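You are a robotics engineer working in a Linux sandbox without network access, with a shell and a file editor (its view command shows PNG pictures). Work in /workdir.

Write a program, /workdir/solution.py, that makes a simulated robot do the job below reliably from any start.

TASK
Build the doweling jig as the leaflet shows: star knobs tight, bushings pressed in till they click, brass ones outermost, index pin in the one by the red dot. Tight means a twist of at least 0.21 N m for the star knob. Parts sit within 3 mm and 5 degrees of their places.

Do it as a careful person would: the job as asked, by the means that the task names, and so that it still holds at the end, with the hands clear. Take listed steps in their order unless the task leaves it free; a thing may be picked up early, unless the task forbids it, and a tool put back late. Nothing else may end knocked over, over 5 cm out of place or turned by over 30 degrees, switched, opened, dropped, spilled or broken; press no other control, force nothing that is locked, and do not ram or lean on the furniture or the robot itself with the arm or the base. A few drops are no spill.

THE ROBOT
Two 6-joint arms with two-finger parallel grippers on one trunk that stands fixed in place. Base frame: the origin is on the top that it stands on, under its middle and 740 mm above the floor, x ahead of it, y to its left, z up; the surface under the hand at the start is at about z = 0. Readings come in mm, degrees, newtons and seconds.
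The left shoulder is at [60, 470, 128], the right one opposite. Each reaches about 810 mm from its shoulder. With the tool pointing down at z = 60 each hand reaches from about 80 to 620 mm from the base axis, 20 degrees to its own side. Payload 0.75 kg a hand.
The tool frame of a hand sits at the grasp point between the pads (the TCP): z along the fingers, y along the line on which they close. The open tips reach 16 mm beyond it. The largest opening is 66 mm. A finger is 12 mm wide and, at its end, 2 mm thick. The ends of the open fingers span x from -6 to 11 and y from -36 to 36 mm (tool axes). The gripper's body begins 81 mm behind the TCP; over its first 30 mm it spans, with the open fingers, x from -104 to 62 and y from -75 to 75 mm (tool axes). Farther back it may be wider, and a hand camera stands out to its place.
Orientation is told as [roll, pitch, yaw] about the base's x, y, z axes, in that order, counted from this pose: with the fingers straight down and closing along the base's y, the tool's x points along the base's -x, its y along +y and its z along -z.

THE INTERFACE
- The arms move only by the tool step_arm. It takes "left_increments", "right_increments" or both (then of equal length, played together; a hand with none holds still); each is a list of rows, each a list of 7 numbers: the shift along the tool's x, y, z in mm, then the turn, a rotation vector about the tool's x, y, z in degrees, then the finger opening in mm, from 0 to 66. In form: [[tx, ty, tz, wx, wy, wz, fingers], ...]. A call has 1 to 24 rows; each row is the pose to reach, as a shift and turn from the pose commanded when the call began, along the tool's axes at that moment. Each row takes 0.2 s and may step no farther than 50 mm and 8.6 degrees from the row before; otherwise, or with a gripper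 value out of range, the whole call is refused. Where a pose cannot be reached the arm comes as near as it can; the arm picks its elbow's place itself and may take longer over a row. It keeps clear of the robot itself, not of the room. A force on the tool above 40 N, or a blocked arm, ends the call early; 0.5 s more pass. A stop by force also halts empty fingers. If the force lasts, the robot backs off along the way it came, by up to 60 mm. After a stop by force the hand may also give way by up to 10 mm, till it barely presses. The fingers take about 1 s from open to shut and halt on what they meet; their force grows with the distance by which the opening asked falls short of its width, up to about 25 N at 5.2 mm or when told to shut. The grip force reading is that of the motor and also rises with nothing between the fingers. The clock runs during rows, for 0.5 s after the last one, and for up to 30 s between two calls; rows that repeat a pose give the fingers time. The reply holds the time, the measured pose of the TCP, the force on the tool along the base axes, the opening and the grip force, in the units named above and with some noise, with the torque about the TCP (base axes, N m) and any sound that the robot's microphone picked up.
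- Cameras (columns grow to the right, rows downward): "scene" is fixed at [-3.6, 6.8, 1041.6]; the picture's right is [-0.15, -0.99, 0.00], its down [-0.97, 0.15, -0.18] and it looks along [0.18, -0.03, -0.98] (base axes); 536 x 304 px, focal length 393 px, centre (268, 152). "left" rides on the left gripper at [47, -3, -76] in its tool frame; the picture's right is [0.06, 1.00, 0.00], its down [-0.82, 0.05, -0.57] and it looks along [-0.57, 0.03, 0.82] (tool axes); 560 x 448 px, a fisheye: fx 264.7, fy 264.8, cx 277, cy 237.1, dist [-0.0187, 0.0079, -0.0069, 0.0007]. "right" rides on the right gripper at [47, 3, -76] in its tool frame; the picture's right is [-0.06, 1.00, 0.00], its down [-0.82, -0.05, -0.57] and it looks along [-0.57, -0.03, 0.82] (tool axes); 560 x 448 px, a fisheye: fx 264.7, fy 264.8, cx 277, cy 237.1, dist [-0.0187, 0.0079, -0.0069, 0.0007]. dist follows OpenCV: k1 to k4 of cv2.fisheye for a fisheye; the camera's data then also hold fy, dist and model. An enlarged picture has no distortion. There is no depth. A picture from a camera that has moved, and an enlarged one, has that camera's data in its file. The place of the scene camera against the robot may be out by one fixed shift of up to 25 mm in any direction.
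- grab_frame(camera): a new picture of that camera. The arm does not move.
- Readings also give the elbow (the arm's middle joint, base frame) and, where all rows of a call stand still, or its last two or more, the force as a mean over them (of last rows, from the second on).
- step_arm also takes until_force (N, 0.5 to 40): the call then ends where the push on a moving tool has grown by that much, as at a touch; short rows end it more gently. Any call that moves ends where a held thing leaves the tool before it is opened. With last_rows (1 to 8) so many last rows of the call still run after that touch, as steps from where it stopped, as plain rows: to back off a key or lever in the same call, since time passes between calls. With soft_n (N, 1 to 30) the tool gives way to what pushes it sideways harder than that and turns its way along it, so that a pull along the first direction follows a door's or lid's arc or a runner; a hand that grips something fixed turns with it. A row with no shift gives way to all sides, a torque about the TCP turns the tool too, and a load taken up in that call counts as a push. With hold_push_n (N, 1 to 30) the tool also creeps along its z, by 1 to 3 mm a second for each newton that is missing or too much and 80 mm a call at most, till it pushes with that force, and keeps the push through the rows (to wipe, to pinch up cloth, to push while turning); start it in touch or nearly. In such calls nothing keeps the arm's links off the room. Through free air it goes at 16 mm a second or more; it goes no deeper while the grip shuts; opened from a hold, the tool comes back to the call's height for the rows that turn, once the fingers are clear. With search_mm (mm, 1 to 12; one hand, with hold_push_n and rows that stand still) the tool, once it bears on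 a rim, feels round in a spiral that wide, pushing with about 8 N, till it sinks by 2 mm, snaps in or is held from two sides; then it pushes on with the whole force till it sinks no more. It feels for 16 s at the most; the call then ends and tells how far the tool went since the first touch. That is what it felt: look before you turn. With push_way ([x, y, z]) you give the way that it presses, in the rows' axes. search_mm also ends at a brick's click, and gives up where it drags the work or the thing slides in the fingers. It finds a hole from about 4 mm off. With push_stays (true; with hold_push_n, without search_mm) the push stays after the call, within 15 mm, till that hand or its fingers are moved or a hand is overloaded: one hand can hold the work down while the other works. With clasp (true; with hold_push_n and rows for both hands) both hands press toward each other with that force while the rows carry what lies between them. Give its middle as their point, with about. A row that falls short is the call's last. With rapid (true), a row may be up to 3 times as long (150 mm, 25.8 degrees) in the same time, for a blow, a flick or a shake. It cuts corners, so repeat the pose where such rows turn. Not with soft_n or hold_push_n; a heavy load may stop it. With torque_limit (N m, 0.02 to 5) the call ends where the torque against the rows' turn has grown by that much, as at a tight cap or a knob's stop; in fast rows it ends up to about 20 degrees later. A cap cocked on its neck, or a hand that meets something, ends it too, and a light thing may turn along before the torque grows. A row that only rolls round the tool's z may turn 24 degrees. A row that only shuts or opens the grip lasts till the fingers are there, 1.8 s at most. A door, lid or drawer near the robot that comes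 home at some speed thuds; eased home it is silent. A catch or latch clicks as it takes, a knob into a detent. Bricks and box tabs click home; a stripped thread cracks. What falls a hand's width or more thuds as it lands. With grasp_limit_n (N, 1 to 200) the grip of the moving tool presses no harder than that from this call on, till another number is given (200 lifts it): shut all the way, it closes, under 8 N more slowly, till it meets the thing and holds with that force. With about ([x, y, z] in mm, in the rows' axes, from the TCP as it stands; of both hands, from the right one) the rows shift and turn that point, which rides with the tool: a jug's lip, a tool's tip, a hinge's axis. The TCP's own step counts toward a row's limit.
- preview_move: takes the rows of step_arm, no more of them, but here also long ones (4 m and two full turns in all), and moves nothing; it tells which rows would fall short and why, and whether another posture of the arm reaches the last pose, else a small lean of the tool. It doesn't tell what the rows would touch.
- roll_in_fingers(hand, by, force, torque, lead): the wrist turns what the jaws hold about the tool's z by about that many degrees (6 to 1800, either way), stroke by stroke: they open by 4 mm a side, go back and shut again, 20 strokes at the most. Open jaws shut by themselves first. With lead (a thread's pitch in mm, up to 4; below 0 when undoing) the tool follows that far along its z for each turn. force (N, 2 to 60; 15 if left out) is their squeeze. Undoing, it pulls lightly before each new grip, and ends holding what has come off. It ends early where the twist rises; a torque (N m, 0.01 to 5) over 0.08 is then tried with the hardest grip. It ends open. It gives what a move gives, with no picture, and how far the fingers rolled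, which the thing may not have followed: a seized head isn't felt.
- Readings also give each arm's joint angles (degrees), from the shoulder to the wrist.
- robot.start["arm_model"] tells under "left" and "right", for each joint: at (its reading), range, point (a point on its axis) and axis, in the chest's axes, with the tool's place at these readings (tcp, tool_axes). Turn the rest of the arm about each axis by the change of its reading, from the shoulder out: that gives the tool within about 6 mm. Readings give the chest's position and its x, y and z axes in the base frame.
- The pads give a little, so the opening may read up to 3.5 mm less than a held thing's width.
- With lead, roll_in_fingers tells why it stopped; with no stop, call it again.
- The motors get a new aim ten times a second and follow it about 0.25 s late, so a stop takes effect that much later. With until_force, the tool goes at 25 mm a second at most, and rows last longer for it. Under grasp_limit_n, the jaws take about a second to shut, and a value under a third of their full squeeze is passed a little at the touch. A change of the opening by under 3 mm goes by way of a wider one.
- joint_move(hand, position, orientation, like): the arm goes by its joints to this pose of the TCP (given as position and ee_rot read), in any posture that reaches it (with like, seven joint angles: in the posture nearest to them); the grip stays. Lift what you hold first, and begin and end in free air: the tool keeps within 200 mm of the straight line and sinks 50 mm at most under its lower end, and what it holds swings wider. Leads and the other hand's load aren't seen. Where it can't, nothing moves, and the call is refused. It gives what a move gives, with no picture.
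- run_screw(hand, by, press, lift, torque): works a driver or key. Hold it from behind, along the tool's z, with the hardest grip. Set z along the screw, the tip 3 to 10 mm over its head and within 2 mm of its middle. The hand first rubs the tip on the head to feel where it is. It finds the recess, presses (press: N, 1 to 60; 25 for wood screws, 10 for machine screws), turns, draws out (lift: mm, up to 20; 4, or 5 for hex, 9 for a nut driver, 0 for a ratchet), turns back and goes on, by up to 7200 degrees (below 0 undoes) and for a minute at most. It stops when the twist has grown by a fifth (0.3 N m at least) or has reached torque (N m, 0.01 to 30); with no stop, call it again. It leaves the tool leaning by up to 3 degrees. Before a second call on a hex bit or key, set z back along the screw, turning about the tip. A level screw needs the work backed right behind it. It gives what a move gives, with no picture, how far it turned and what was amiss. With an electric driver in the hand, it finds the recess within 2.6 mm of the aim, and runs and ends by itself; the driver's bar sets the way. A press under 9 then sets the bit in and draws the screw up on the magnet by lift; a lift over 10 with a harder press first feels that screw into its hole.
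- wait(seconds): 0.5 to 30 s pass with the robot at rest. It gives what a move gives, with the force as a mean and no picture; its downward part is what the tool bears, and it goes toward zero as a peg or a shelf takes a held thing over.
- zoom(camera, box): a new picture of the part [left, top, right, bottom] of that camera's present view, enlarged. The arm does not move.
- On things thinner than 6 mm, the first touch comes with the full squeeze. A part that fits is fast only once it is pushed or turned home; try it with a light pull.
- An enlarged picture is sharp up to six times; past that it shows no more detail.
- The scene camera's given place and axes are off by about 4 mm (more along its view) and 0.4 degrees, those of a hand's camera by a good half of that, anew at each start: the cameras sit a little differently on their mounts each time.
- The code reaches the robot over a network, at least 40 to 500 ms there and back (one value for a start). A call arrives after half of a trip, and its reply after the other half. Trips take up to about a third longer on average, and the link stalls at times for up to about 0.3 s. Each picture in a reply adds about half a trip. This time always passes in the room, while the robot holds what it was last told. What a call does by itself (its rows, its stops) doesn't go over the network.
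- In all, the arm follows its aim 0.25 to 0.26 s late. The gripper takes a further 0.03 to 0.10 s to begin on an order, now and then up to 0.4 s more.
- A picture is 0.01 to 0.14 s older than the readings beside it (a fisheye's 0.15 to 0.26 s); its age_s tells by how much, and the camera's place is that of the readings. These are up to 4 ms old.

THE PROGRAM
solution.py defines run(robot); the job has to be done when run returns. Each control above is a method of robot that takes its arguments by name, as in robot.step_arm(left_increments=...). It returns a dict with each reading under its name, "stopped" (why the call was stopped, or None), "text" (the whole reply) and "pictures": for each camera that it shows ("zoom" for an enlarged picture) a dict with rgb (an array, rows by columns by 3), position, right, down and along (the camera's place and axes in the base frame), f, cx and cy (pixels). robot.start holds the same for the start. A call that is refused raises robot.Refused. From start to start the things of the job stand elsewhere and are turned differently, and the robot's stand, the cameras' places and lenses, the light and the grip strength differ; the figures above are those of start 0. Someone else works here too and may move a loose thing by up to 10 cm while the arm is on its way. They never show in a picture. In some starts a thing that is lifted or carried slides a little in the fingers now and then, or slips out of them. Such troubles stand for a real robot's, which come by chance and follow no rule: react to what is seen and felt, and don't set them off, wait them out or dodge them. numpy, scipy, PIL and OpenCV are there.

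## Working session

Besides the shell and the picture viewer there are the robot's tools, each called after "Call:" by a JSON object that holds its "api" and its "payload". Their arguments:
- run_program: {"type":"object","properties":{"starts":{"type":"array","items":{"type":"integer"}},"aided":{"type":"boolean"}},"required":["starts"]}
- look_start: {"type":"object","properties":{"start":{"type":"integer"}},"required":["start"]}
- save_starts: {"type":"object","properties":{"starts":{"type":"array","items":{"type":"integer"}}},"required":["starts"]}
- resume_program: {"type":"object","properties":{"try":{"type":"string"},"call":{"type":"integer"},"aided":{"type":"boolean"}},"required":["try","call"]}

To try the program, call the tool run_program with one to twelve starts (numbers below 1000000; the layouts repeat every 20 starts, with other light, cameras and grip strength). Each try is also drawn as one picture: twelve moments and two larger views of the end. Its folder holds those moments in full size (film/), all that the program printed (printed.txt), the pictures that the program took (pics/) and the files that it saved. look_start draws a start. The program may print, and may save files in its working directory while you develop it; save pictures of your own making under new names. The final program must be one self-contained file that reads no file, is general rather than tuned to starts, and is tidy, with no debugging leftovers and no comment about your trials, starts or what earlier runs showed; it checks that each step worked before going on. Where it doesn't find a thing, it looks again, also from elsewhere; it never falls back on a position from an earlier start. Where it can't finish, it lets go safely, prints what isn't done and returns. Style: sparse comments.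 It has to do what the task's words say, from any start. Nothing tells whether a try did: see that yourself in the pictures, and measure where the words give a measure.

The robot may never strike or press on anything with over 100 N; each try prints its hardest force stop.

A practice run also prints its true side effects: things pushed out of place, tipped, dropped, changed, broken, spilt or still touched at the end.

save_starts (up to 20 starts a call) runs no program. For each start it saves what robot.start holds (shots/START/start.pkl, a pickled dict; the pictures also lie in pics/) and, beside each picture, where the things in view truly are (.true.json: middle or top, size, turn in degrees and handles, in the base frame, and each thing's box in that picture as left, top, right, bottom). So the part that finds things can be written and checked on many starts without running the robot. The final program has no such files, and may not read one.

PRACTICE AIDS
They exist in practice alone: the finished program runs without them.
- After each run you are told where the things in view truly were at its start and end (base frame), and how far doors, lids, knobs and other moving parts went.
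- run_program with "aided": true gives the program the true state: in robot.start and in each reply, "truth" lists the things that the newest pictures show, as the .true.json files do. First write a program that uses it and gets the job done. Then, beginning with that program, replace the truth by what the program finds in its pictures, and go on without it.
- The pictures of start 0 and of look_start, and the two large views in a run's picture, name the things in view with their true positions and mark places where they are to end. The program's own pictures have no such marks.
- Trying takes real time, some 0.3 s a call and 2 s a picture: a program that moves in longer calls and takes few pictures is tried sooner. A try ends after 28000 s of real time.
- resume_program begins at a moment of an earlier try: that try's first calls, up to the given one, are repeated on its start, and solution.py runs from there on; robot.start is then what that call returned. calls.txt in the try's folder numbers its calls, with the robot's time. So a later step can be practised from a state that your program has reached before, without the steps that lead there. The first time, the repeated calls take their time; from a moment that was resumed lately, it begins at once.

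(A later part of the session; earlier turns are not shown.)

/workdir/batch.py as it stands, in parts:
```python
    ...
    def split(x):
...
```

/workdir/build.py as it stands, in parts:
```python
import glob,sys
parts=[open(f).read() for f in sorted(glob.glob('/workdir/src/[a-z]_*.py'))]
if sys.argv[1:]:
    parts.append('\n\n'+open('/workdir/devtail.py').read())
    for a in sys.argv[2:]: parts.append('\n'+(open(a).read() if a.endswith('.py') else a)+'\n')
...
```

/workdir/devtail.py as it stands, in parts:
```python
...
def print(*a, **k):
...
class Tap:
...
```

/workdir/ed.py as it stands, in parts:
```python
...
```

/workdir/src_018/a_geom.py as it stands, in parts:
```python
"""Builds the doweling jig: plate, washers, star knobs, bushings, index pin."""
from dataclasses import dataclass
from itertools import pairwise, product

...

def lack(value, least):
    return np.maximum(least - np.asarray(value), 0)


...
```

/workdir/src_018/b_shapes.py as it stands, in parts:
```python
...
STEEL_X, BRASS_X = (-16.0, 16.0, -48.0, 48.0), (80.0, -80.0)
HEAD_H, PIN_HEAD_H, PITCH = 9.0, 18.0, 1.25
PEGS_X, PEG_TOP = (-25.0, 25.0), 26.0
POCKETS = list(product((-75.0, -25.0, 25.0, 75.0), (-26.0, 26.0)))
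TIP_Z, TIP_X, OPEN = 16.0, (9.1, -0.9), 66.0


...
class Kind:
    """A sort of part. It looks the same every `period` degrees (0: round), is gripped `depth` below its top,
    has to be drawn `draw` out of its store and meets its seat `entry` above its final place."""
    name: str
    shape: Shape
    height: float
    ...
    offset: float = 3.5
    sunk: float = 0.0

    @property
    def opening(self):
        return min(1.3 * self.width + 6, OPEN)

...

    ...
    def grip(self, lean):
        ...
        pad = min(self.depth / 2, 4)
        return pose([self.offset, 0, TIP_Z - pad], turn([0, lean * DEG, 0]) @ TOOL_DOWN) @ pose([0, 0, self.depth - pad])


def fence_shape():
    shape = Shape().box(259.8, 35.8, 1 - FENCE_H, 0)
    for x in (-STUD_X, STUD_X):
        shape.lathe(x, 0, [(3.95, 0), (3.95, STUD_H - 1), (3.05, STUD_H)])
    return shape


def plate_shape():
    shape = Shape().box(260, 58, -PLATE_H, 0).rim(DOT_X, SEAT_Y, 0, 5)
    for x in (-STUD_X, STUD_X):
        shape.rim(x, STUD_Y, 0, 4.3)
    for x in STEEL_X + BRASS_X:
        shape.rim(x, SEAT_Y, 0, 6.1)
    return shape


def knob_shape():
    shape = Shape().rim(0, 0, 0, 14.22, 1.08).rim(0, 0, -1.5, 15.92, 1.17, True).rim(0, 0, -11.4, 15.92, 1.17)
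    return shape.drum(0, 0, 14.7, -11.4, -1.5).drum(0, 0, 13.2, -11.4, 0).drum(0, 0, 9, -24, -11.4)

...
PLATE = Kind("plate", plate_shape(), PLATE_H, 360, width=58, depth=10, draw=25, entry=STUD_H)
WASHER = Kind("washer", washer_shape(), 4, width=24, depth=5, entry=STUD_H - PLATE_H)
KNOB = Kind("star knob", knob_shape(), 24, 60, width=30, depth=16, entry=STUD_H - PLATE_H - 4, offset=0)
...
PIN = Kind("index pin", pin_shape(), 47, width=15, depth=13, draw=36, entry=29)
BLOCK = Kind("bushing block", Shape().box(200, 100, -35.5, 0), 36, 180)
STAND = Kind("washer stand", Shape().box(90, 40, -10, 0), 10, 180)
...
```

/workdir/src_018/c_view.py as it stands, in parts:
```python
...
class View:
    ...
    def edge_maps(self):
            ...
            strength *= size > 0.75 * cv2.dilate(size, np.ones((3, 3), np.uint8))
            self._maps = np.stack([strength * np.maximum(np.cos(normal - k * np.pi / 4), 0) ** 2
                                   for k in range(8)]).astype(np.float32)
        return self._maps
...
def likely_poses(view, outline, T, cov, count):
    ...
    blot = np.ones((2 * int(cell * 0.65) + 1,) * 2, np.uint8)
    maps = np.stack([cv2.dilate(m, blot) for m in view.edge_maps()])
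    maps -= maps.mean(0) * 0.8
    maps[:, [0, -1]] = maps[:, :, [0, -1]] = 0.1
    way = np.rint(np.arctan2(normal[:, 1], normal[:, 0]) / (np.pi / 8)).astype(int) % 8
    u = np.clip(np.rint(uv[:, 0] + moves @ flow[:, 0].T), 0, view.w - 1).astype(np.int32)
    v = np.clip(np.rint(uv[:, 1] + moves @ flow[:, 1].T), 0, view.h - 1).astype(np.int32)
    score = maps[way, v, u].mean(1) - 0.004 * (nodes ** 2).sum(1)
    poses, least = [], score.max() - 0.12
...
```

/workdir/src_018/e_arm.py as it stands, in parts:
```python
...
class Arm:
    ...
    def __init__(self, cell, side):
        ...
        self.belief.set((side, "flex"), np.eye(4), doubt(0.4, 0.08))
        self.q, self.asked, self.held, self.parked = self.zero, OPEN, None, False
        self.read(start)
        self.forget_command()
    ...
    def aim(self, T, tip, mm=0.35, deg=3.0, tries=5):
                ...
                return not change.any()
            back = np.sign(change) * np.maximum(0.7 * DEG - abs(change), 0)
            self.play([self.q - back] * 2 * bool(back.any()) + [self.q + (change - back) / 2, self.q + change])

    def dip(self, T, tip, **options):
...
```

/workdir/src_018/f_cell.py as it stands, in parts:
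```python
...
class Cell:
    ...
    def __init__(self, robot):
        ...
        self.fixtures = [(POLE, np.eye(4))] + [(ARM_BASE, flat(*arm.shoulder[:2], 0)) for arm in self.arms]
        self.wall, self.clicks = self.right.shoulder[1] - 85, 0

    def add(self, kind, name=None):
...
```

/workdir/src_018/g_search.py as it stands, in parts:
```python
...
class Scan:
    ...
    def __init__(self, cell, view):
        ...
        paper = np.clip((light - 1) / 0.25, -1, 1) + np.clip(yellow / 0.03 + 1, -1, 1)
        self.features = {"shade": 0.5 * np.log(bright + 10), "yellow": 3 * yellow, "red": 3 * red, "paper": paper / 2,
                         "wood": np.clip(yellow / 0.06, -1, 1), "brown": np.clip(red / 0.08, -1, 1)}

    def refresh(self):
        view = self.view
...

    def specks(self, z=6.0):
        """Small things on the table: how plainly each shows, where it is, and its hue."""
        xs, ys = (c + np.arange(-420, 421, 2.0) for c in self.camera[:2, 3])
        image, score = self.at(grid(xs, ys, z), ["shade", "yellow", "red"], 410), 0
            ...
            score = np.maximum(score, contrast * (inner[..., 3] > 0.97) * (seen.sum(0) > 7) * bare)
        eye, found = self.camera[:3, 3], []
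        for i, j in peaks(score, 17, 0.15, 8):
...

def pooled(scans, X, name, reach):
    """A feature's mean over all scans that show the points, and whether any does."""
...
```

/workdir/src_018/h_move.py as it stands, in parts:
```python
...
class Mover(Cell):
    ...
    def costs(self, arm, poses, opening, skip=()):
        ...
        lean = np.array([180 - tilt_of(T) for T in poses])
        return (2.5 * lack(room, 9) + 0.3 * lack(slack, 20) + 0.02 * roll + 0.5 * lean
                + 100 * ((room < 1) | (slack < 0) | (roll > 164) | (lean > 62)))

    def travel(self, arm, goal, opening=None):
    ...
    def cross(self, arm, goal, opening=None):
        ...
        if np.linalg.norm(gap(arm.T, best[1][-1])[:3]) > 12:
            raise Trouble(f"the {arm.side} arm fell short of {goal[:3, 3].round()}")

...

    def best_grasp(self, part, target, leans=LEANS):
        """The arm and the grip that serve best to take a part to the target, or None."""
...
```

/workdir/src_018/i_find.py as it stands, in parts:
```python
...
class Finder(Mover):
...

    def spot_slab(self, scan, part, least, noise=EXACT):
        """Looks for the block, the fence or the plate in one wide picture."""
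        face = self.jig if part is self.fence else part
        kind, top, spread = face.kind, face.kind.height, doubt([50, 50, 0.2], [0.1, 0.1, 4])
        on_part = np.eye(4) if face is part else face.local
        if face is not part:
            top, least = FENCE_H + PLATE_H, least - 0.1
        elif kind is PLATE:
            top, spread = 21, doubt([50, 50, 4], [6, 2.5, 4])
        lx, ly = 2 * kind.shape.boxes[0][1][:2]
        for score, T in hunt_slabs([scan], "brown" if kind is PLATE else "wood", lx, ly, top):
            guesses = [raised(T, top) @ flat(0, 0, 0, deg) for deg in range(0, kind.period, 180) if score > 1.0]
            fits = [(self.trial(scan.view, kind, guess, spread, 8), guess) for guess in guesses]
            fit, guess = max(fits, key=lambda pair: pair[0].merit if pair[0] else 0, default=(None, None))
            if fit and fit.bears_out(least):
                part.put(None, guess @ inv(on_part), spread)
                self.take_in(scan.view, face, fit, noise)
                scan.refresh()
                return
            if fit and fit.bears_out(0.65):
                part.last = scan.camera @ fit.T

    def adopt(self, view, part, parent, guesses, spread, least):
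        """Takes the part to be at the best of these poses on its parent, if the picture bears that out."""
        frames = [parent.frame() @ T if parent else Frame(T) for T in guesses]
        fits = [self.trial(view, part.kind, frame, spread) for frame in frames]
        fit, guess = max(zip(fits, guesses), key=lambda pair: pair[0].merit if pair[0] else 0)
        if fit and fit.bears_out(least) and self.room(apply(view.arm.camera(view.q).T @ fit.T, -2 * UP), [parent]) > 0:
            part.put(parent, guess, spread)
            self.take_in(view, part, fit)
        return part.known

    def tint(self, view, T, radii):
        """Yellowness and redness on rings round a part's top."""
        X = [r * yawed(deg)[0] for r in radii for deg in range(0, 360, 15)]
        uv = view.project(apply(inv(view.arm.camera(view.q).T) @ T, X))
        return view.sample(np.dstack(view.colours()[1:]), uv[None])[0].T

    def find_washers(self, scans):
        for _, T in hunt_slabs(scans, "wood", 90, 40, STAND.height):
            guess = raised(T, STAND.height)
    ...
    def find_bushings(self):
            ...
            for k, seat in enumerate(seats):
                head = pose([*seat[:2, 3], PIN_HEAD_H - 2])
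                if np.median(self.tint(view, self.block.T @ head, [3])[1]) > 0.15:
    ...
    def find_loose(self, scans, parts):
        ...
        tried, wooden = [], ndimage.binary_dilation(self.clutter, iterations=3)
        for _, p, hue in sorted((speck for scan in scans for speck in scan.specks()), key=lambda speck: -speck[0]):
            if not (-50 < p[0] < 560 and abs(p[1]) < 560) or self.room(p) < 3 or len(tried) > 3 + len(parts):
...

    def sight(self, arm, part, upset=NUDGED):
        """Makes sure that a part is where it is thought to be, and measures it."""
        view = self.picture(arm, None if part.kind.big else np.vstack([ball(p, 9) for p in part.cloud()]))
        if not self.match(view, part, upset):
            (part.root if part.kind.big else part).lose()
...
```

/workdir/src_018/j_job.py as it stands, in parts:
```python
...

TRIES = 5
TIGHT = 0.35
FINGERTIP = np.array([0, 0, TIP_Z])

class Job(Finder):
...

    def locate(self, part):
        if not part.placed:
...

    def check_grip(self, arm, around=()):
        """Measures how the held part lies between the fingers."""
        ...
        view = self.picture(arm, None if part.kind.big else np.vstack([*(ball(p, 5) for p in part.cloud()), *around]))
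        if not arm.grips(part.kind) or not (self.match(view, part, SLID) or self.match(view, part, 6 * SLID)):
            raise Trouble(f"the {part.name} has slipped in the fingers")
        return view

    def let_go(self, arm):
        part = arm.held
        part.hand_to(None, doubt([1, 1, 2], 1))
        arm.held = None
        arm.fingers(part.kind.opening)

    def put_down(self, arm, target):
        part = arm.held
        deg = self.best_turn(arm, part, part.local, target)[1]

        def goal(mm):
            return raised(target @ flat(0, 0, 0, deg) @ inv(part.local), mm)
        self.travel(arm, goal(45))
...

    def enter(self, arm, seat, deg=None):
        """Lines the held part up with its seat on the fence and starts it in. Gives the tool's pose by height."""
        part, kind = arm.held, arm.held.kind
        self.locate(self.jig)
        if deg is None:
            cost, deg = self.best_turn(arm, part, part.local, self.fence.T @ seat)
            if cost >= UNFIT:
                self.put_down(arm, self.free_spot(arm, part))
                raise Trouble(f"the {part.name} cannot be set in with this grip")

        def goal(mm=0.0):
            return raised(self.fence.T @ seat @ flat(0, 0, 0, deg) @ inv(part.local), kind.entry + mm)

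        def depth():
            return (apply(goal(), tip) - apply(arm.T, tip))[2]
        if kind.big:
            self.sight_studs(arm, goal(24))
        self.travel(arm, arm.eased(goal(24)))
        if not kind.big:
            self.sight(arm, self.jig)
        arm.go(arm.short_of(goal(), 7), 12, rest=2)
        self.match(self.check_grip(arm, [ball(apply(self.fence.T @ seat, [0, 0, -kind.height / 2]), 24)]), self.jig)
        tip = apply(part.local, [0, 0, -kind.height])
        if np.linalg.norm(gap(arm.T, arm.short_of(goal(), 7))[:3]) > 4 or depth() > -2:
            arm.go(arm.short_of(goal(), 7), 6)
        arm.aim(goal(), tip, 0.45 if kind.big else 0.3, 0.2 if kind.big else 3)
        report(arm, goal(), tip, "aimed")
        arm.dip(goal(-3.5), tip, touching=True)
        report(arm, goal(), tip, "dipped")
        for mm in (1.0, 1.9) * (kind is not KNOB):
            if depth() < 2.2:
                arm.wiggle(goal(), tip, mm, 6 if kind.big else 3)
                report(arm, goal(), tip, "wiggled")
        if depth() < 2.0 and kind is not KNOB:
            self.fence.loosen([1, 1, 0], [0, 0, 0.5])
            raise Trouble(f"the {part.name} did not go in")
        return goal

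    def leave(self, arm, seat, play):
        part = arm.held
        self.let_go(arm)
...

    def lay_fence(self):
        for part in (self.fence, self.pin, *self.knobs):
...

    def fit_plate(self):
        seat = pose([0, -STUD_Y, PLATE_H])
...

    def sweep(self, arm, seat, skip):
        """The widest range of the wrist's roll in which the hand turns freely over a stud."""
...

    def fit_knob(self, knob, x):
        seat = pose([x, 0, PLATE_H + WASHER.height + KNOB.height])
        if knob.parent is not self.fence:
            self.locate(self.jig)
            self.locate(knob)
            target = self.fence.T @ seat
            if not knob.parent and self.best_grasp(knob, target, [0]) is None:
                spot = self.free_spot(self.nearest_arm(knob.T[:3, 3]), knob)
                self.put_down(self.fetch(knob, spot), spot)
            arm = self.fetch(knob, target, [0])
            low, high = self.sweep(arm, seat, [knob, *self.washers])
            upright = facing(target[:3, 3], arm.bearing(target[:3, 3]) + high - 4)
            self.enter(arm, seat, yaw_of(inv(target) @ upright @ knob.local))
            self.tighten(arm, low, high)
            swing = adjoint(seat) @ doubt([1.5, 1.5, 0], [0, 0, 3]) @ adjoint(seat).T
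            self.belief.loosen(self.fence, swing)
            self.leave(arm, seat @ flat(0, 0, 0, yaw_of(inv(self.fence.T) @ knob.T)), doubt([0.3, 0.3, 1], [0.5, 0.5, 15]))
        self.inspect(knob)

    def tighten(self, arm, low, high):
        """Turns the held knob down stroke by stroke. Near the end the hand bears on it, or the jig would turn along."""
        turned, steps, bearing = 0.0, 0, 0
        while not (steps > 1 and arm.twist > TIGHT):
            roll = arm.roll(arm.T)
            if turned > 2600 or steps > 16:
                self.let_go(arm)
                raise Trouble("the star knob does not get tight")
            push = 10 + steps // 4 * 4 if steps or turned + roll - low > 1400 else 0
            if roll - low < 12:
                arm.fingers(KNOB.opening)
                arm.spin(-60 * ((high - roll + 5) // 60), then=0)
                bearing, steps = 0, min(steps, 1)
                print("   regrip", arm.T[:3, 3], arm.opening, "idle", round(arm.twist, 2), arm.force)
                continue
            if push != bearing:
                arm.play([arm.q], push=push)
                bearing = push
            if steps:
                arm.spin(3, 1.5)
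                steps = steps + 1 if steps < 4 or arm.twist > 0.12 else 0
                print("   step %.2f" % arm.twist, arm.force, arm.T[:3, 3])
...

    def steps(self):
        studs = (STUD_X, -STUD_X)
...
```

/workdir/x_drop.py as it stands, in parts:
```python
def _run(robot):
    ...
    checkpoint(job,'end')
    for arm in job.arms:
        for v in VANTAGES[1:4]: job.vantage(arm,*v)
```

```bash
cd /workdir && cat > e1.py <<'EOF'
from ed import *
# memory
sub('c','''            self._maps = np.stack([strength * np.maximum(np.cos(normal - k * np.pi / 4), 0) ** 2
                                   for k in range(8)]).astype(np.float32)''','''            self._maps = np.stack([255 * strength * np.maximum(np.cos(normal - k * np.pi / 4), 0) ** 2
                                   for k in range(8)]).astype(np.uint8)''')
sub('c','''    maps = np.stack([cv2.dilate(m, blot) for m in view.edge_maps()])
''','''    maps = np.stack([cv2.dilate(m, blot) for m in view.edge_maps()]) / np.float32(255)
''')
sub('c','''    u = np.clip(np.rint(uv[:, 0] + moves @ flow[:, 0].T), 0, view.w - 1).astype(np.int32)
    v = np.clip(np.rint(uv[:, 1] + moves @ flow[:, 1].T), 0, view.h - 1).astype(np.int32)
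''','''    u, v = (np.clip(np.float32(uv[:, k] + 0.5) + np.float32(moves) @ np.float32(flow[:, k].T), 0, size - 1).astype(np.int16)
            for k, size in enumerate((view.w, view.h)))
''')
sub('g','''        self.features = {"shade": 0.5 * np.log(bright + 10), "yellow": 3 * yellow, "red": 3 * red, "paper": paper / 2,
                         "wood": np.clip(yellow / 0.06, -1, 1), "brown": np.clip(red / 0.08, -1, 1)}
''','''        features = {"shade": 0.5 * np.log(bright + 10), "yellow": 3 * yellow, "red": 3 * red, "paper": paper / 2,
                    "wood": np.clip(yellow / 0.06, -1, 1), "brown": np.clip(red / 0.08, -1, 1)}
        self.features = {name: image.astype(np.float16) for name, image in features.items()}
''')
cut('g','''    def specks(self''','''        xs, ys = (c''','''    def specks(self, z=6.0):
        """Small things on the table: how plainly each shows, where it is, its hue and where it was seen from."""
''')
cut('g','''        eye, found = self.camera''','''def pooled''','''        found = []
        for i, j in peaks(score, 17, 0.15, 8):
            hue = "red" if image[i, j, 2] > 0.45 else "yellow" if image[i, j, 1] > 0.2 else "grey"
            found.append((score[i, j], np.array([xs[i], ys[j], z]), hue, self.camera[:3, 3]))
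        return found


''')
# kinds
sub('b','''TIP_Z, TIP_X, OPEN = 16.0, (9.1, -0.9), 66.0
''','''TIP_Z, TIP_X, OPEN = 16.0, (9.1, -0.9), 66.0
''')
cut('b','''    """A sort of part.''','''    name: str''','''    """A sort of part. It looks the same every `period` degrees (0: round), is gripped `depth` below its top,
    has to be drawn `draw` out of its store and meets its seat `entry` above its final place, with the fingers
    at most `lean` off its axis. Once fallen, it may lie at `tilts` or stick in a thing, standing out by `stows`."""
''')
sub('b','''    sunk: float = 0.0
''','''    sunk: float = 0.0
    lean: float = 45.0
    tilts: tuple = ()
    stows: tuple = ()
''')
sub('b','''@ pose([0, 0, self.depth - pad])
''','''@ pose([0, 0, self.depth - pad])

    def suits(self, grip):
        """Whether the part can be set in when it lies so between the fingers."""
        return 180 - tilt_of(grip) < self.lean + 4 and (self.lean > 0 or np.linalg.norm(grip[:2, 3]) < 3)

    @property
    def mark(self):
        """The point at which it shows most."""
        return np.array([0, 0, -min(self.height, PIN_HEAD_H) / 2])

    def standing(self, top=None):
        return [flat(0, 0, top or self.height, deg) for deg in range(0, self.period or 1, 20)]

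    def lying(self):
        """Its poses on the ground when it has toppled, with its mark over the origin."""
        poses = []
        for tilt, deg in product(self.tilts, range(0, 360, 24)):
            R = yawed(deg) @ turn([0, tilt * DEG, 0]) @ yawed(self.period / 2)
            poses.append(pose([*(-R @ self.mark)[:2], -(self.shape.cloud() @ R[2]).min()], R))
        return poses
''')
cut('b','''WASHER = Kind''','''BLOCK = Kind''','''WASHER = Kind("washer", washer_shape(), 4, width=24, depth=5, entry=STUD_H - PLATE_H, stows=(16,))
KNOB = Kind("star knob", knob_shape(), 24, 60, width=30, depth=16, entry=STUD_H - PLATE_H - 4, offset=0, lean=0,
            tilts=(62, 90), stows=(33,))
BUSHING = Kind("bushing", bushing_shape(), 21, width=17, depth=7, draw=17, entry=PLATE_H, sunk=PLATE_H, lean=20,
               tilts=(90,), stows=(HEAD_H,))
PIN = Kind("index pin", pin_shape(), 47, width=15, depth=13, draw=36, entry=47 - PIN_STANDS, tilts=(86,),
           stows=(PIN_STANDS, PIN_STANDS + HEAD_H))
''')
sub('b','HEAD_H, PIN_HEAD_H, PITCH = 9.0, 18.0, 1.25','HEAD_H, PIN_HEAD_H, PIN_STANDS, PITCH = 9.0, 18.0, 16.7, 1.25')
# creeping joints
sub('e','''            back = np.sign(change) * np.maximum(0.7 * DEG - abs(change), 0)
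            self.play([self.q - back] * 2 * bool(back.any()) + [self.q + (change - back) / 2, self.q + change])
''','''            q, back = self.q, np.sign(change) * np.maximum(0.7 * DEG - abs(change), 0)
            self.play([q - back] * 2 * bool(back.any()) + [q + (change - back) / 2, q + change])
            # A joint that should have stood still shows by creeping where its command lies.
            crept = (self.q - q) * [1, 1, 1, 0, 0, 0]
            self.command = self.command + 0.7 * (abs(crept) > 0.15 * DEG) * (crept + np.sign(crept) * self.dead_band(q)[1])
''')
# costs
sub('f','''        self.wall, self.clicks = self.right.shoulder[1] - 85, 0
''','''        self.wall, self.clicks = self.right.shoulder[1] - 85, 0
''')
sub('e','''        self.q, self.asked, self.held, self.parked = self.zero, OPEN, None, False
''','''        self.q, self.asked, self.held, self.parked, self.missed = self.zero, OPEN, None, False, []
''')
sub('h','''        return (2.5 * lack(room, 9) + 0.3 * lack(slack, 20) + 0.02 * roll + 0.5 * lean
                + 100 * ((room < 1) | (slack < 0) | (roll > 164) | (lean > 62)))
''','''        forearm = np.array([np.linspace(arm.posture(T)[0], apply(T, [0, 0, -HAND]), 9) for T in poses])
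        missed = [sum(25 + 50 * (np.linalg.norm(gap(T, other)[3:]) < 40 * DEG) for other in arm.missed if apart(T, other) < 40)
                  for T in poses]
        return (2.5 * lack(room, 9) + 0.3 * lack(slack, 20) + 0.02 * roll + 0.5 * lean + missed
                + 100 * ((room < 1) | (slack < 0) | (roll > 164) | (lean > 62) | (POLE.distance(forearm).min(1) < 50)))
''')
sub('h','''            raise Trouble(f"the {arm.side} arm fell short''','''            arm.missed.append(goal)
            raise Trouble(f"the {arm.side} arm fell short''')
cut('h','''    def best_grasp''',None,'''    def best_grasp(self, part, target, most):
        """The arm and the grip, leaning by `most` at the most, that serve best to take a part to the target, or None."""
        kind, T, options = part.kind, part.T, []
        level, tips = 0 if kind.big else np.arctan2(T[2, 1], T[2, 0]) / DEG, hand_cloud(kind.opening)[:12]
        if kind.period:
            level = kind.period * round(level / kind.period) if tilt_of(T) < 30 else level
        for arm, lean in product(self.arms, (lean for lean in LEANS if abs(lean) <= most)):
            if np.linalg.norm((T[:3, 3] - arm.shoulder)[:2]) > 720 or any(cost < abs(lean) for cost, *_ in options):
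                continue
            turns = level + np.arange(0, 360, min(kind.period, 180) or 15)
            poses = [T @ flat(0, 0, 0, deg) @ inv(kind.grip(lean)) for deg in turns]
            X = np.array([apply(P, tips) for P in poses])
            lifts = np.minimum(lack(np.minimum(self.room(X, [part]), X[..., 2]).min(1), 1.3), 4)
            poses = [raised(P, mm) for P, mm in zip(poses, lifts)]
            costs = self.costs(arm, poses, kind.opening, [part]) + [40 * abs(P[2, 1]) * (not kind.big) for P in poses]
            for k in np.argsort(costs)[:1 + kind.big]:
                grip = inv(poses[k]) @ T
                onward = self.best_turn(arm, part, grip, target)[0] if costs[k] < UNFIT else UNFIT
                if onward < UNFIT:
                    options.append((costs[k] + onward, arm, grip))
        return min(options, key=lambda option: option[0])[1:] if options else None
''')
EOF
python e1.py && grep -n "part.turn\|\.turn(" src/*.py
```

```text
src/j_job.py:61:            part.turn(deg)
src/j_job.py:202:            self.fence.turn(180)
```

```bash
cd /workdir && cat > e2.py <<'EOF'
from ed import *
sub('h','''        level, tips = 0 if kind.big else np.arctan2(T[2, 1], T[2, 0]) / DEG, hand_cloud(kind.opening)[:12]
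        if kind.period:
            level = kind.period * round(level / kind.period) if tilt_of(T) < 30 else level
''','''        level, tips = np.arctan2(T[2, 1], T[2, 0]) / DEG * (tilt_of(T) > 40), hand_cloud(kind.opening)[:12]
''')
cut('i','''    def spot_slab''','''    def tint''','''    def spot_slab(self, scan, part, least, noise=EXACT):
        """Looks for the block, the stand, the fence or the plate in one wide picture."""
        face = self.jig if part is self.fence else part
        kind, on_part = face.kind, np.eye(4) if face is part else face.local
        levels = [(kind.height, doubt([50, 50, 0.2], [0.1, 0.1, 4]))]
        if face is not part:
            levels, least = [(FENCE_H + PLATE_H, levels[0][1])], least - 0.1
        elif kind is PLATE:
            levels = [(21, doubt([50, 50, 4], [6, 2.5, 4]))] + [(38, doubt([50, 50, 7], [10, 7, 4]))] * (noise is EXACT)
        lx, ly = 2 * kind.shape.boxes[0][1][:2]
        for top, spread in levels:
            for score, T in hunt_slabs([scan], "brown" if kind is PLATE else "wood", lx, ly, top):
                if part.last is not None and abs(yaw_of(inv(part.last) @ T)) > 90:
                    T = T @ flat(0, 0, 0, 180)
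                guesses = [raised(T, top) @ flat(0, 0, 0, deg) for deg in range(0, kind.period, 180) if score > 1.0]
                fits = [(self.trial(scan.view, kind, guess, spread, 8), guess) for guess in guesses]
                fit, guess = max(fits, key=lambda pair: pair[0].merit if pair[0] else 0, default=(None, None))
                if fit and fit.bears_out(least):
                    part.put(None, guess @ inv(on_part), spread)
                    self.take_in(scan.view, face, fit, noise)
                    scan.refresh()
                    return
                if fit and fit.bears_out(0.65) and noise is not EXACT:
                    part.last = scan.camera @ fit.T

    def face_plate(self, view):
        """Only its holes tell which way round the plate lies."""
        straight, turned = (self.trial(view, PLATE, self.plate.frame() @ flat(0, 0, 0, deg), doubt(2, 1), skip=[self.plate])
                            for deg in (0, 180))
        if straight and turned and turned.quality > straight.quality + 0.08:
            self.plate.turn(180)

    def adopt(self, view, part, parent, guesses, spread, least):
        """Takes the part to be at the best of these poses on its parent, if the picture bears that out."""
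        best = 0
        for T in guesses:
            axes = adjoint(pose(R=T[:3, :3].T))
            own = axes @ spread @ axes.T
            fit = self.trial(view, part.kind, parent.frame() @ T if parent else Frame(T), own)
            if fit and fit.bears_out(least) and fit.merit > max(best, least - 0.15):
                if self.room(apply(view.arm.camera(view.q).T @ fit.T, -2 * UP), [parent]) > 0:
                    best, found = fit.merit, (T, own, fit)
        if best:
            part.put(parent, *found[:2])
            self.take_in(view, part, found[2])
        return part.known

''')
sub('i','''                head = pose([*seat[:2, 3], PIN_HEAD_H - 2])''','''                head = pose([*seat[:2, 3], PIN_STANDS - 0.7])''')
cut('i','''        for _, p, hue in sorted''','''    def sight''','''        for _, p, hue, eye in sorted((speck for scan in scans for speck in scan.specks()), key=lambda speck: -speck[0]):
            wanted = [part for part in parts if not part.known and (part.kind is PIN) == (hue == "red")]
            if not (wanted and -50 < p[0] < 560 and abs(p[1]) < 560) or len(tried) > 3 + len(parts):
                continue
            part, kind, arm = wanted[0], wanted[0].kind, self.nearest_arm(p)
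            guesses = []
            for T in kind.standing() + kind.lying() * (part.last is not None):
                mark = apply(T, kind.mark)
                guesses.append(pose(eye + (p - eye) * (mark - eye)[2] / (p - eye)[2] - mark) @ T)
            p = apply(guesses[-1], kind.mark)
            if self.room(p) < 3 or any(np.linalg.norm((p - other)[:2]) < 25 for other in tried):
                continue
            if hue != "yellow" or (part in self.brass and not wooden[bench_cell(p)]):
                tried.append(p)
                self.overlook(arm, ball(p, 30), 150)
                view = self.picture(arm, np.vstack([ball(apply(T, kind.mark), 42) for T in guesses]))
                self.adopt(view, part, None, guesses, doubt([9, 9, 0.4], [1, 1, 8]), 0.55 if part.last is None else 0.65)

    def find_near(self, part):
        """Looks for a part that stuck near where it was last."""
        arm, X = self.nearest_arm(part.last[:3, 3]), apply(part.last, part.shape.cloud())
        self.overlook(arm, X, part.last[2, 3] + 110)
        view = self.picture(arm, np.vstack([ball(p, 20) for p in X]))
        self.adopt(view, part, None, [part.last], doubt([3, 3, 7], [5, 4, 2]), 0.78)

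    def find_atop(self, part):
        """Looks for a small part that fell on the jig, the block or the stand."""
        kind = part.kind
        poses = sum(map(kind.standing, kind.stows), kind.standing() + kind.lying())
        for base in sorted((self.jig, self.block, self.stand), key=lambda base: apart(base.T, part.last)):
            if part.known or not base.placed:
                continue
            arm, (lx, ly, _) = self.nearest_arm(base.T[:3, 3]), base.shape.boxes[0][1]
            self.overlook(arm, base.cloud(), base.T[2, 3] + 130)
            self.sight(arm, base)
            for x in np.linspace(-lx, lx, 2 * round(lx / 45) + 1)[1::2]:
                if not part.known:
                    view = self.picture(arm, ball(apply(base.T, [x, 0, 10]), 70))
                    self.adopt(view, part, base, [pose([x, 0, 0]) @ T for T in poses], doubt([22, ly / 2, 0.5], [1, 1, 8]), 0.75)
            if part.known:
                part.hand_to(None, EXACT)

    def find(self, part):
        """Looks for a lost part where it was last, then from all round."""
        p = np.array([250.0, 0, 0]) if part.last is None else part.last[:3, 3]
        arms = sorted(self.arms, key=lambda arm: arm is not self.nearest_arm(p))
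        if part.last is not None and part is not self.fence and p[2] < 100:
            self.find_near(part)
        for arm, vantage in [(arms[0], None), *product(arms, VANTAGES)]:
            if part.known:
                return
            if vantage:
                view = self.vantage(arm, *vantage)
            else:
                self.overlook(arm, ball(p * [1, 1, 0], 120), 250)
                view = self.picture(arm)
            if part.kind.big:
                self.spot_slab(Scan(self, view), part, 0.82 if vantage else 0.72)
            else:
                self.find_loose([Scan(self, view)], [part])
                if not vantage and part.last is not None:
                    self.find_atop(part)
        if not part.known:
            raise Trouble(f"the {part.name} is nowhere to be seen")

    def locate(self, part):
        if not part.placed:
            self.find(part.root if part.known else part)

''')
cut('j','''    def locate''','''    def check_grip''','''    def fetch(self, part, target):
        """The arm that holds the part in a way that serves for the target. That may take a stop on the bench."""
        if part.known and isinstance(part.parent, Arm):
            arm = part.parent
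            if part.kind.suits(part.local) and self.best_turn(arm, part, part.local, target)[0] < UNFIT:
                return arm
            self.put_down(arm, self.free_spot(arm, part))
        self.locate(part)
        if self.best_grasp(part, target, part.kind.lean) is None:
            spot = self.free_spot(self.nearest_arm(part.T[:3, 3]), part)
            self.put_down(self.take(part, spot, max(LEANS)), spot)
        return self.take(part, target, part.kind.lean)

    def seize(self, part, target, lean):
        kind, grasp = part.kind, self.best_grasp(part, target, lean)
        if grasp is None:
            part.lose()
            raise Trouble(f"no hand can take the {part.name} to its place")
        arm, grip = grasp
        if not kind.big:
            deg = np.arctan2(-grip[1, 0], grip[1, 1]) / DEG
            deg -= wrap(deg, kind.period) if kind.period else 0
            part.turn(deg)
            grip = grip @ flat(0, 0, 0, deg)

        def goal(mm=0.0):
            return raised(part.T @ inv(grip), mm)
        planned = goal()
        self.travel(arm, goal(kind.depth + 20), kind.opening)
        if part.parent is self.block:
            self.sight(arm, self.block)
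        view = self.sight(arm, part)
        if part is self.plate:
            self.face_plate(view)
        if differ(planned, goal(), 15, 15):
            raise Trouble(f"the {part.name} lies otherwise than it seemed")
        over = arm.eased(goal(kind.depth + 6))
        arm.follow(arm.line(arm.T, over) + arm.line(over, arm.short_of(goal(), 5))[1:], 12)
        arm.aim(goal(), FINGERTIP, 0.6)
        for _ in range(2):
            if arm.T[2, 3] > goal(1)[2, 3]:
                arm.dip(goal(), FINGERTIP, touching=True)
        miss = gap(goal(), arm.T)
        if np.linalg.norm(miss[:3]) > 4:
            raise Trouble(f"the fingers did not get round the {part.name}")
        arm.fingers(0)
        if not arm.grips(kind):
            arm.fingers(kind.opening)
            part.lose()
            raise Trouble(f"the fingers missed the {part.name}")
        part.hand_to(arm, doubt([0.7, 0.7 + abs(miss[1]), 0.7], [1, 2, 2]))
        arm.held = part
        return arm

    def take(self, part, target, lean):
        arm = self.seize(part, target, lean)
        arm.rise(part.kind.draw + 6, 8, rest=2)
        self.check_grip(arm)
        return arm

''')
sub('a','''def lack(value''','''def differ(A, B, mm, deg):
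    shift, angle = np.linalg.norm(gap(A, B).reshape(2, 3), axis=1)
    return shift > mm or angle > deg * DEG


def lack(value''')
sub('h','''25 + 50 * (np.linalg.norm(gap(T, other)[3:]) < 40 * DEG) for other in arm.missed if apart(T, other) < 40)
                  for T in poses]''','''25 if differ(T, other, 70, 40) else 75 for other in arm.missed if apart(T, other) < 40) for T in poses]''')
sub('j','''        if not arm.grips(part.kind) or not (self.match(view, part, SLID) or self.match(view, part, 6 * SLID)):
            raise Trouble(f"the {part.name} has slipped in the fingers")
        return view
''','''        if not arm.grips(part.kind) or not (self.match(view, part, SLID) or self.match(view, part, 6 * SLID)):
            self.shed(arm)
            raise Trouble(f"the {part.name} has slipped in the fingers")
        return view

    def shed(self, arm):
        """Frees the hand of its part, however that lies between the fingers."""
        part = arm.held
        if arm.grips(part.kind):
            p = self.free_spot(arm, part)[:3, 3] + (TIP_Z - part.kind.depth) * UP
            low = arm.eased(facing(p, arm.bearing(p) + arm.roll(arm.T)))
            self.travel(arm, raised(low, 45))
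            arm.go(low, 5, touching=True)
        self.let_go(arm)
        part.lose()
''')
cut('j','''    def enter''','''    def lay_fence''','''    def enter(self, arm, seat, deg=None):
        """Lines the held part up with its seat on the fence and starts it in. Gives the tool's pose by height."""
        part, kind = arm.held, arm.held.kind
        self.locate(self.jig)
        if deg is None:
            deg = self.best_turn(arm, part, part.local, self.fence.T @ seat)[1]

        def goal(mm=0.0):
            return raised(self.fence.T @ seat @ flat(0, 0, 0, deg) @ inv(part.local), kind.entry + mm)

        def depth():
            return (apply(goal(), tip) - apply(arm.T, tip))[2]

        def check(around=()):
            grip, view = part.local, self.check_grip(arm, around)
            if differ(grip, part.local, 5, 5) or not kind.suits(part.local):
                raise Trouble(f"the {part.name} has slid in the fingers")
            return view
        if kind.big:
            self.sight_studs(arm, goal(24))
            self.travel(arm, arm.eased(goal(40)))
            check()
        else:
            self.travel(arm, arm.eased(goal(24)))
            self.sight(arm, self.jig)
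        arm.go(arm.short_of(goal(), 7), 12, rest=2)
        self.match(check([ball(apply(self.fence.T @ seat, [0, 0, -kind.height / 2]), 24)]), self.jig)
        tip = apply(part.local, [0, 0, -kind.height])
        if differ(arm.T, arm.short_of(goal(), 7), 4, 1.5 if kind.big else 3.5) or depth() > -2:
            arm.go(arm.short_of(goal(), 7), 6)
        arm.aim(goal(), tip, 0.45 if kind.big else 0.3, 0.2 if kind.big else 3)
        report(arm, goal(), tip, "aimed")
        arm.dip(goal(-3.5), tip, touching=True)
        report(arm, goal(), tip, "dipped")
        if kind is KNOB:
            check()
            return goal
        for mm in (1.0, 1.9):
            if depth() < 2.2:
                arm.wiggle(goal(), tip, mm, 6 if kind.big else 3)
                report(arm, goal(), tip, "wiggled")
        if depth() < 2.0:
            self.fence.loosen([1, 1, 0], [0, 0, 0.5])
            raise Trouble(f"the {part.name} did not go in")
        return goal

    def lower(self, arm, goal):
        """Lets a part that has started in go all the way down, with a wiggle where it sticks."""
        part, kind = arm.held, arm.held.kind
        clear = kind.clearance(part.local)
        for mm in (0, 1.2, 2.2):
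            if mm:
                self.check_grip(arm)
                arm.wiggle(goal(clear - kind.entry), apply(part.local, [0, 0, -kind.height]), mm, 3)
            arm.go(goal(clear - kind.entry + (0.5 if kind is WASHER else -1.2)), 3.5, touching=True)
            report(arm, goal(clear - kind.entry), FINGERTIP, "down")
            if arm.T[2, 3] < goal(clear - kind.entry + 2.5)[2, 3]:
                return
        self.fence.loosen([2, 2, 0], [0, 0, 1])
        raise Trouble(f"the {part.name} sticks")

    def leave(self, arm, seat, play):
        part = arm.held
        self.let_go(arm)
        part.put(self.fence, seat, play)
        self.fence.loosen([1, 1, 0], [0, 0, 0.5])
        arm.rise(part.kind.depth + 18, 8, rest=2)

    def inspect(self, part, seat):
        """Looks, if need be from a second place, whether a part that was let go sits in its seat."""
        self.locate(self.jig)
        arm = min(self.arms, key=lambda arm: np.linalg.norm((arm.T - part.T)[:3, 3]))
        for again in (np.linalg.norm((arm.T - part.T)[:3, 3]) > 60, True):
            if again:
                arm = self.nearest_arm(part.T[:3, 3])
                self.overlook(arm, part.cloud(), part.T[2, 3] + 75)
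            if not part.kind.big:
                self.sight(arm, self.jig)
            if self.match(self.close_up(arm, part), part, NUDGED if part.kind.big else None, 0.75 if part.kind.big else 0.6):
                print("   height %.1f" % (part.local[2, 3] - seat[2, 3]))
                if part.local[2, 3] < seat[2, 3] + 2.5:
                    return
        part.lose()
        raise Trouble(f"the {part.name} does not sit in its place")

''')
sub('i','''        view = self.picture(arm, None if part.kind.big else np.vstack([ball(p, 9) for p in part.cloud()]))
        if not self.match(view, part, upset):''','''        view = self.close_up(arm, part)
        if not self.match(view, part, NUDGED):''')
sub('i','''    def sight(self, arm, part, upset=NUDGED):''','''    def close_up(self, arm, part):
        return self.picture(arm, None if part.kind.big else np.vstack([ball(p, 9) for p in part.cloud()]))

    def sight(self, arm, part):''')
cut('j','''    def fit_plate''','''    def sweep''','''    def fit_loose(self, part, seat, play):
        """Fits a part that only has to be lowered into place."""
        if part.parent is not self.fence:
            self.locate(self.jig)
            arm = self.fetch(part, self.fence.T @ seat)
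            self.lower(arm, self.enter(arm, seat))
            self.leave(arm, seat, play)
        self.inspect(part, seat)

    def fit_plate(self):
        self.fit_loose(self.plate, pose([0, -STUD_Y, PLATE_H]), doubt([0.3, 0.3, 0.2], [0.2, 0.1, 0.15]))

    def fit_washer(self, washer, x):
        self.fit_loose(washer, pose([x, 0, PLATE_H + WASHER.height]), doubt([0.3, 0.3, 0.3], 0.5))

    def fit_pin(self):
        self.fit_loose(self.pin, pose([BRASS_X[1], SEAT_Y - STUD_Y, PLATE_H + HEAD_H + PIN_STANDS]), doubt([0.2, 0.2, 1.5], 0.7))

''')
cut('j','''    def fit_knob''','''    def steps''','''    def fit_knob(self, knob, x):
        seat, started = pose([x, 0, PLATE_H + WASHER.height + KNOB.height]), knob.parent is self.fence
        self.locate(self.jig)
        target = self.fence.T @ seat
        arm = self.seize(knob, target, 0) if started else self.fetch(knob, target)
        low, high = self.sweep(arm, seat, [knob, *self.washers])
        if not started:
            upright = facing(target[:3, 3], arm.bearing(target[:3, 3]) + high - 4)
            self.enter(arm, seat, yaw_of(inv(target) @ upright @ knob.local))
        turned, tight = self.tighten(arm, low, high, NEARLY_HOME * started)
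        self.belief.loosen(self.fence, adjoint(seat) @ doubt([1.5, 1.5, 0], [0, 0, 3]) @ adjoint(seat).T)
        if not NEARLY_HOME <= turned <= 2 * NEARLY_HOME:
            self.unscrew(arm, low, high, turned + 200 if tight else 0)
            raise Trouble("the star knob did not take the thread")
        self.leave(arm, seat @ flat(0, 0, 0, yaw_of(inv(self.fence.T) @ knob.T)), doubt([0.3, 0.3, 1], [0.5, 0.5, 15]))
        if not tight:
            raise Trouble("the star knob is not yet tight")
        self.sight(arm, self.jig)

    def regrip(self, arm, deg):
        """Takes the knob anew, whole lobes farther round."""
        arm.fingers(KNOB.opening)
        arm.spin(np.fix(deg / 60) * 60, then=0)
        print("   regrip", arm.T[:3, 3], arm.opening, "idle", round(arm.twist, 2), arm.force)
        if not arm.grips(KNOB):
            raise Trouble("the star knob has left the stud")

    def tighten(self, arm, low, high, turned):
        """Turns the held knob down stroke by stroke. Near the end the hand bears on it, or the jig would turn along."""
        steps, bearing = 0, 0
        while not (steps > 1 and arm.twist > TIGHT):
            roll = arm.roll(arm.T)
            if turned > 2 * NEARLY_HOME or steps > 16:
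                return turned, False
            push = 10 + steps // 4 * 4 if steps or turned + roll - low > NEARLY_HOME else 0
            if roll - low < 12:
                self.regrip(arm, roll - high - 5)
                bearing, steps = 0, min(steps, 1)
                continue
            if push != bearing:
                arm.play([arm.q], push=push)
                bearing = push
            if steps:
                arm.spin(3, 1.5)
                steps = steps + 1 if steps < 4 or arm.twist > 0.12 else 0
                print("   step %.2f" % arm.twist, arm.force, arm.T[:3, 3])
            else:
                deg = min(roll - low, 299)
                if arm.spin(deg, 13 if push else 22, lead=deg / 360 * PITCH, torque_limit=0.1)["stopped"]:
                    steps, bearing = 1, 0
                print("   stroke", round(turned + roll - arm.roll(arm.T)), arm.T[:3, 3], "twist %.2f" % arm.twist, arm.force)
            turned += roll - arm.roll(arm.T)
        print("   tight after", round(turned))
        return turned, True

    def unscrew(self, arm, low, high, deg):
        while deg > 0:
            if high - arm.roll(arm.T) < 12:
                self.regrip(arm, arm.roll(arm.T) - low + 5)
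            stroke = min(high - arm.roll(arm.T), 299)
            arm.spin(-stroke, 15, lead=-stroke / 360 * PITCH)
            deg -= stroke

    def fit_bushing(self, bushing, x):
        seat = pose([x, SEAT_Y - STUD_Y, PLATE_H + HEAD_H])
        self.locate(self.jig)
        arm, clicks = self.fetch(bushing, self.fence.T @ seat), self.clicks
        goal = self.enter(arm, seat)
        arm.go(goal(-9), 3, touching=True)
        for push in (6, 12, 14, 22):
            if self.clicks > clicks:
                break
            if push == 14 and arm.T[2, 3] < goal(-8)[2, 3]:
                # The fingertips may stand on the plate, so they take hold higher up.
                arm.fingers(BUSHING.opening)
                arm.go(goal(3 - BUSHING.entry), 2, touching=True)
                arm.fingers(0)
            arm.go(goal(-BUSHING.entry), 2, push=push)
            report(arm, goal(-BUSHING.entry), FINGERTIP, "push %d" % push)
        print("   click", self.clicks - clicks)
        if self.clicks == clicks:
            raise Trouble(f"the {bushing.name} did not click")
        with suppress(Trouble):
            self.leave(arm, seat, doubt([0.15, 0.15, 0.5], 0.5))

    # ---- the whole

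    def recover(self):
        """Notes what has left the fingers and takes the hands up."""
        self.call("wait", seconds=0.5)
        for arm in self.arms:
            if arm.held and not arm.grips(arm.held.kind):
                self.shed(arm)
            if arm.T[2, 3] < 130:
                arm.rise(30, 8)

    def persist(self, step, *arguments):
        for attempt in range(TRIES):
            try:
                if attempt:
                    self.recover()
                return step(*arguments)
            except Trouble as trouble:
                if attempt == TRIES - 1:
                    raise
                print(f"Trying again: {trouble}.")

    def withdraw(self):
        for arm in sorted(self.arms, key=lambda arm: arm.parked):
            for _ in range(3):
                with suppress(Trouble):
                    if arm.held:
                        self.recover()
                    if arm.held:
                        self.shed(arm)
                    self.park(arm)

''')
sub('j','''    for arm in job.arms:
        job.park(arm)
''','''    job.withdraw()
''')
sub('j','''TRIES = 5
TIGHT = 0.35
''','''TRIES = 8
TIGHT, NEARLY_HOME = 0.35, 1400
''')
sub('a','''from dataclasses import dataclass
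''','''from contextlib import suppress
from dataclasses import dataclass
''')
EOF
python e2.py && python build.py dev && grep -n "sight(" src/*.py | wc -l
```

```text
10
```

```bash
cd /workdir && cat > e3.py <<'EOF'
from ed import *
cut('j','''        goal = self.enter(arm, seat)
        arm.go(goal(-9)''','''        print("   click"''','''        goal = self.enter(arm, seat)
        for push in (0, 6, 12, 14, 22):
            if self.clicks > clicks or not arm.grips(BUSHING):
                break
            with suppress(Trouble):
                if push == 14 and arm.T[2, 3] < goal(-8)[2, 3]:
                    # The fingertips may stand on the plate, so they take hold higher up.
                    arm.fingers(BUSHING.opening)
                    arm.go(goal(3 - BUSHING.entry), 2, touching=True)
                    arm.fingers(0)
                arm.go(goal(-BUSHING.entry if push else -9), 2 if push else 3, push=push, touching=True)
            report(arm, goal(-BUSHING.entry), FINGERTIP, "push %d" % push)
''')
sub('i','''* (noise is EXACT)''','''* (part.last is not None)''')
sub('i',''' and noise is not EXACT:''',''':''')
sub('i','''fit.bears_out(least) and fit.merit > max(best, least - 0.15):''','''fit.bears_out(least) and fit.count > 25 and fit.merit > best:''')
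sub('i','''        if part.last is not None and part is not self.fence and p[2] < 100:''','''        if part.last is not None and part.kind.entry and p[2] < 100:''')
EOF
python e3.py; cat > x_slip.py <<'EOF'
_follow, _take = Arm.follow, Job.take
PLAN = {}
def take(self, part, target, lean):
    if part not in PLAN:
        rng = np.random.default_rng(int(abs(self.robot.start['left_position'][0]) * 1000) + len(PLAN))
        big = part.kind.big
        PLAN[part] = [rng.choice([1, 2, 2, 2, 3]) if not big or rng.random() < .4 else -1, 0, rng.uniform(.25, .9)]
    return _take(self, part, target, lean)
def follow(self, path, pace=36.0, **options):
    part = self.held
    if part in PLAN:
        plan = PLAN[part]; plan[1] += 1
        if plan[1] == plan[0]:
            k = max(2, int(len(path) * plan[2])) if plan[0] == 2 else len(path)
            _follow(self, path[:k], pace)
            if len(path[k - 1:k + 6]) > 1:
                try: _follow(self, path[k - 1:k + 6], pace, opening=part.kind.width + 6)
                except Trouble: pass
            else: self.fingers(part.kind.width + 5)
            self.fingers(0)
            raise Trouble('INJECTED %s phase %d at %s' % (part.name, plan[0], self.T[:3, 3].round()))
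    return _follow(self, path, pace, **options)
Arm.follow, Job.take, TRIES = follow, take, 5
_ps2 = Job.persist
def ps2(self, step, *a):
    try: _ps2(self, step, *a)
    except Trouble as t:
        if self.stepno < 3 or 'dev stop' in str(t): raise
        print('GAVE UP', step.__name__, t); self.withdraw()
Job.persist = ps2
EOF
python build.py dev x_slip.py && cat > t1.py <<'EOF'
from off import *
import glob
for run in ['019_start95','019_start86','019_start80']:
    tags=sorted(int(f.split('_')[-1][:-4]) for f in glob.glob(f'runs/{run}/ck_*.pkl') if not f.endswith('_r.pkl'))
    job=ck(run,tags[5])
    for a in job.arms: a.missed=[]
    for knob,x in zip(job.knobs,(108,-108)):
        t=job.fence.T@pose([x,0,40])
        g=job.best_grasp(knob,t,0); print(run,knob.T[:3,3],g and (g[0].side,g[1][:3,3]))
        if g is None:
            spot=job.free_spot(job.nearest_arm(knob.T[:3,3]),knob); g=job.best_grasp(knob,spot,45); print('  via',spot[:3,3],g and (g[0].side,g[1][:3,3],tilt_of(g[1])))
EOF
python t1.py
```

```text
019_start95 [ 151.51 -265.55   23.69] ('right', array([0., 0., 0.]))
019_start95 [  -5.92 -109.27   23.99] None
  via [  -4. -176.   24.] ('right', array([-4.1 , -0.  ,  0.72]), np.float64(160.0))
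019_start86 [  50.57 -180.78   23.79] ('right', array([0., 0., 0.]))
019_start86 [ 100.97 -348.83   23.81] None
  via [ 244. -204.   24.] ('right', array([2.08, 0.  , 0.18]), np.float64(169.9999999999998))
019_start80 [  11.47 -275.71   23.66] ('right', array([0., 0., 0.]))
019_start80 [ 92.38 -50.74  24.07] ('right', array([0., 0., 0.]))
```

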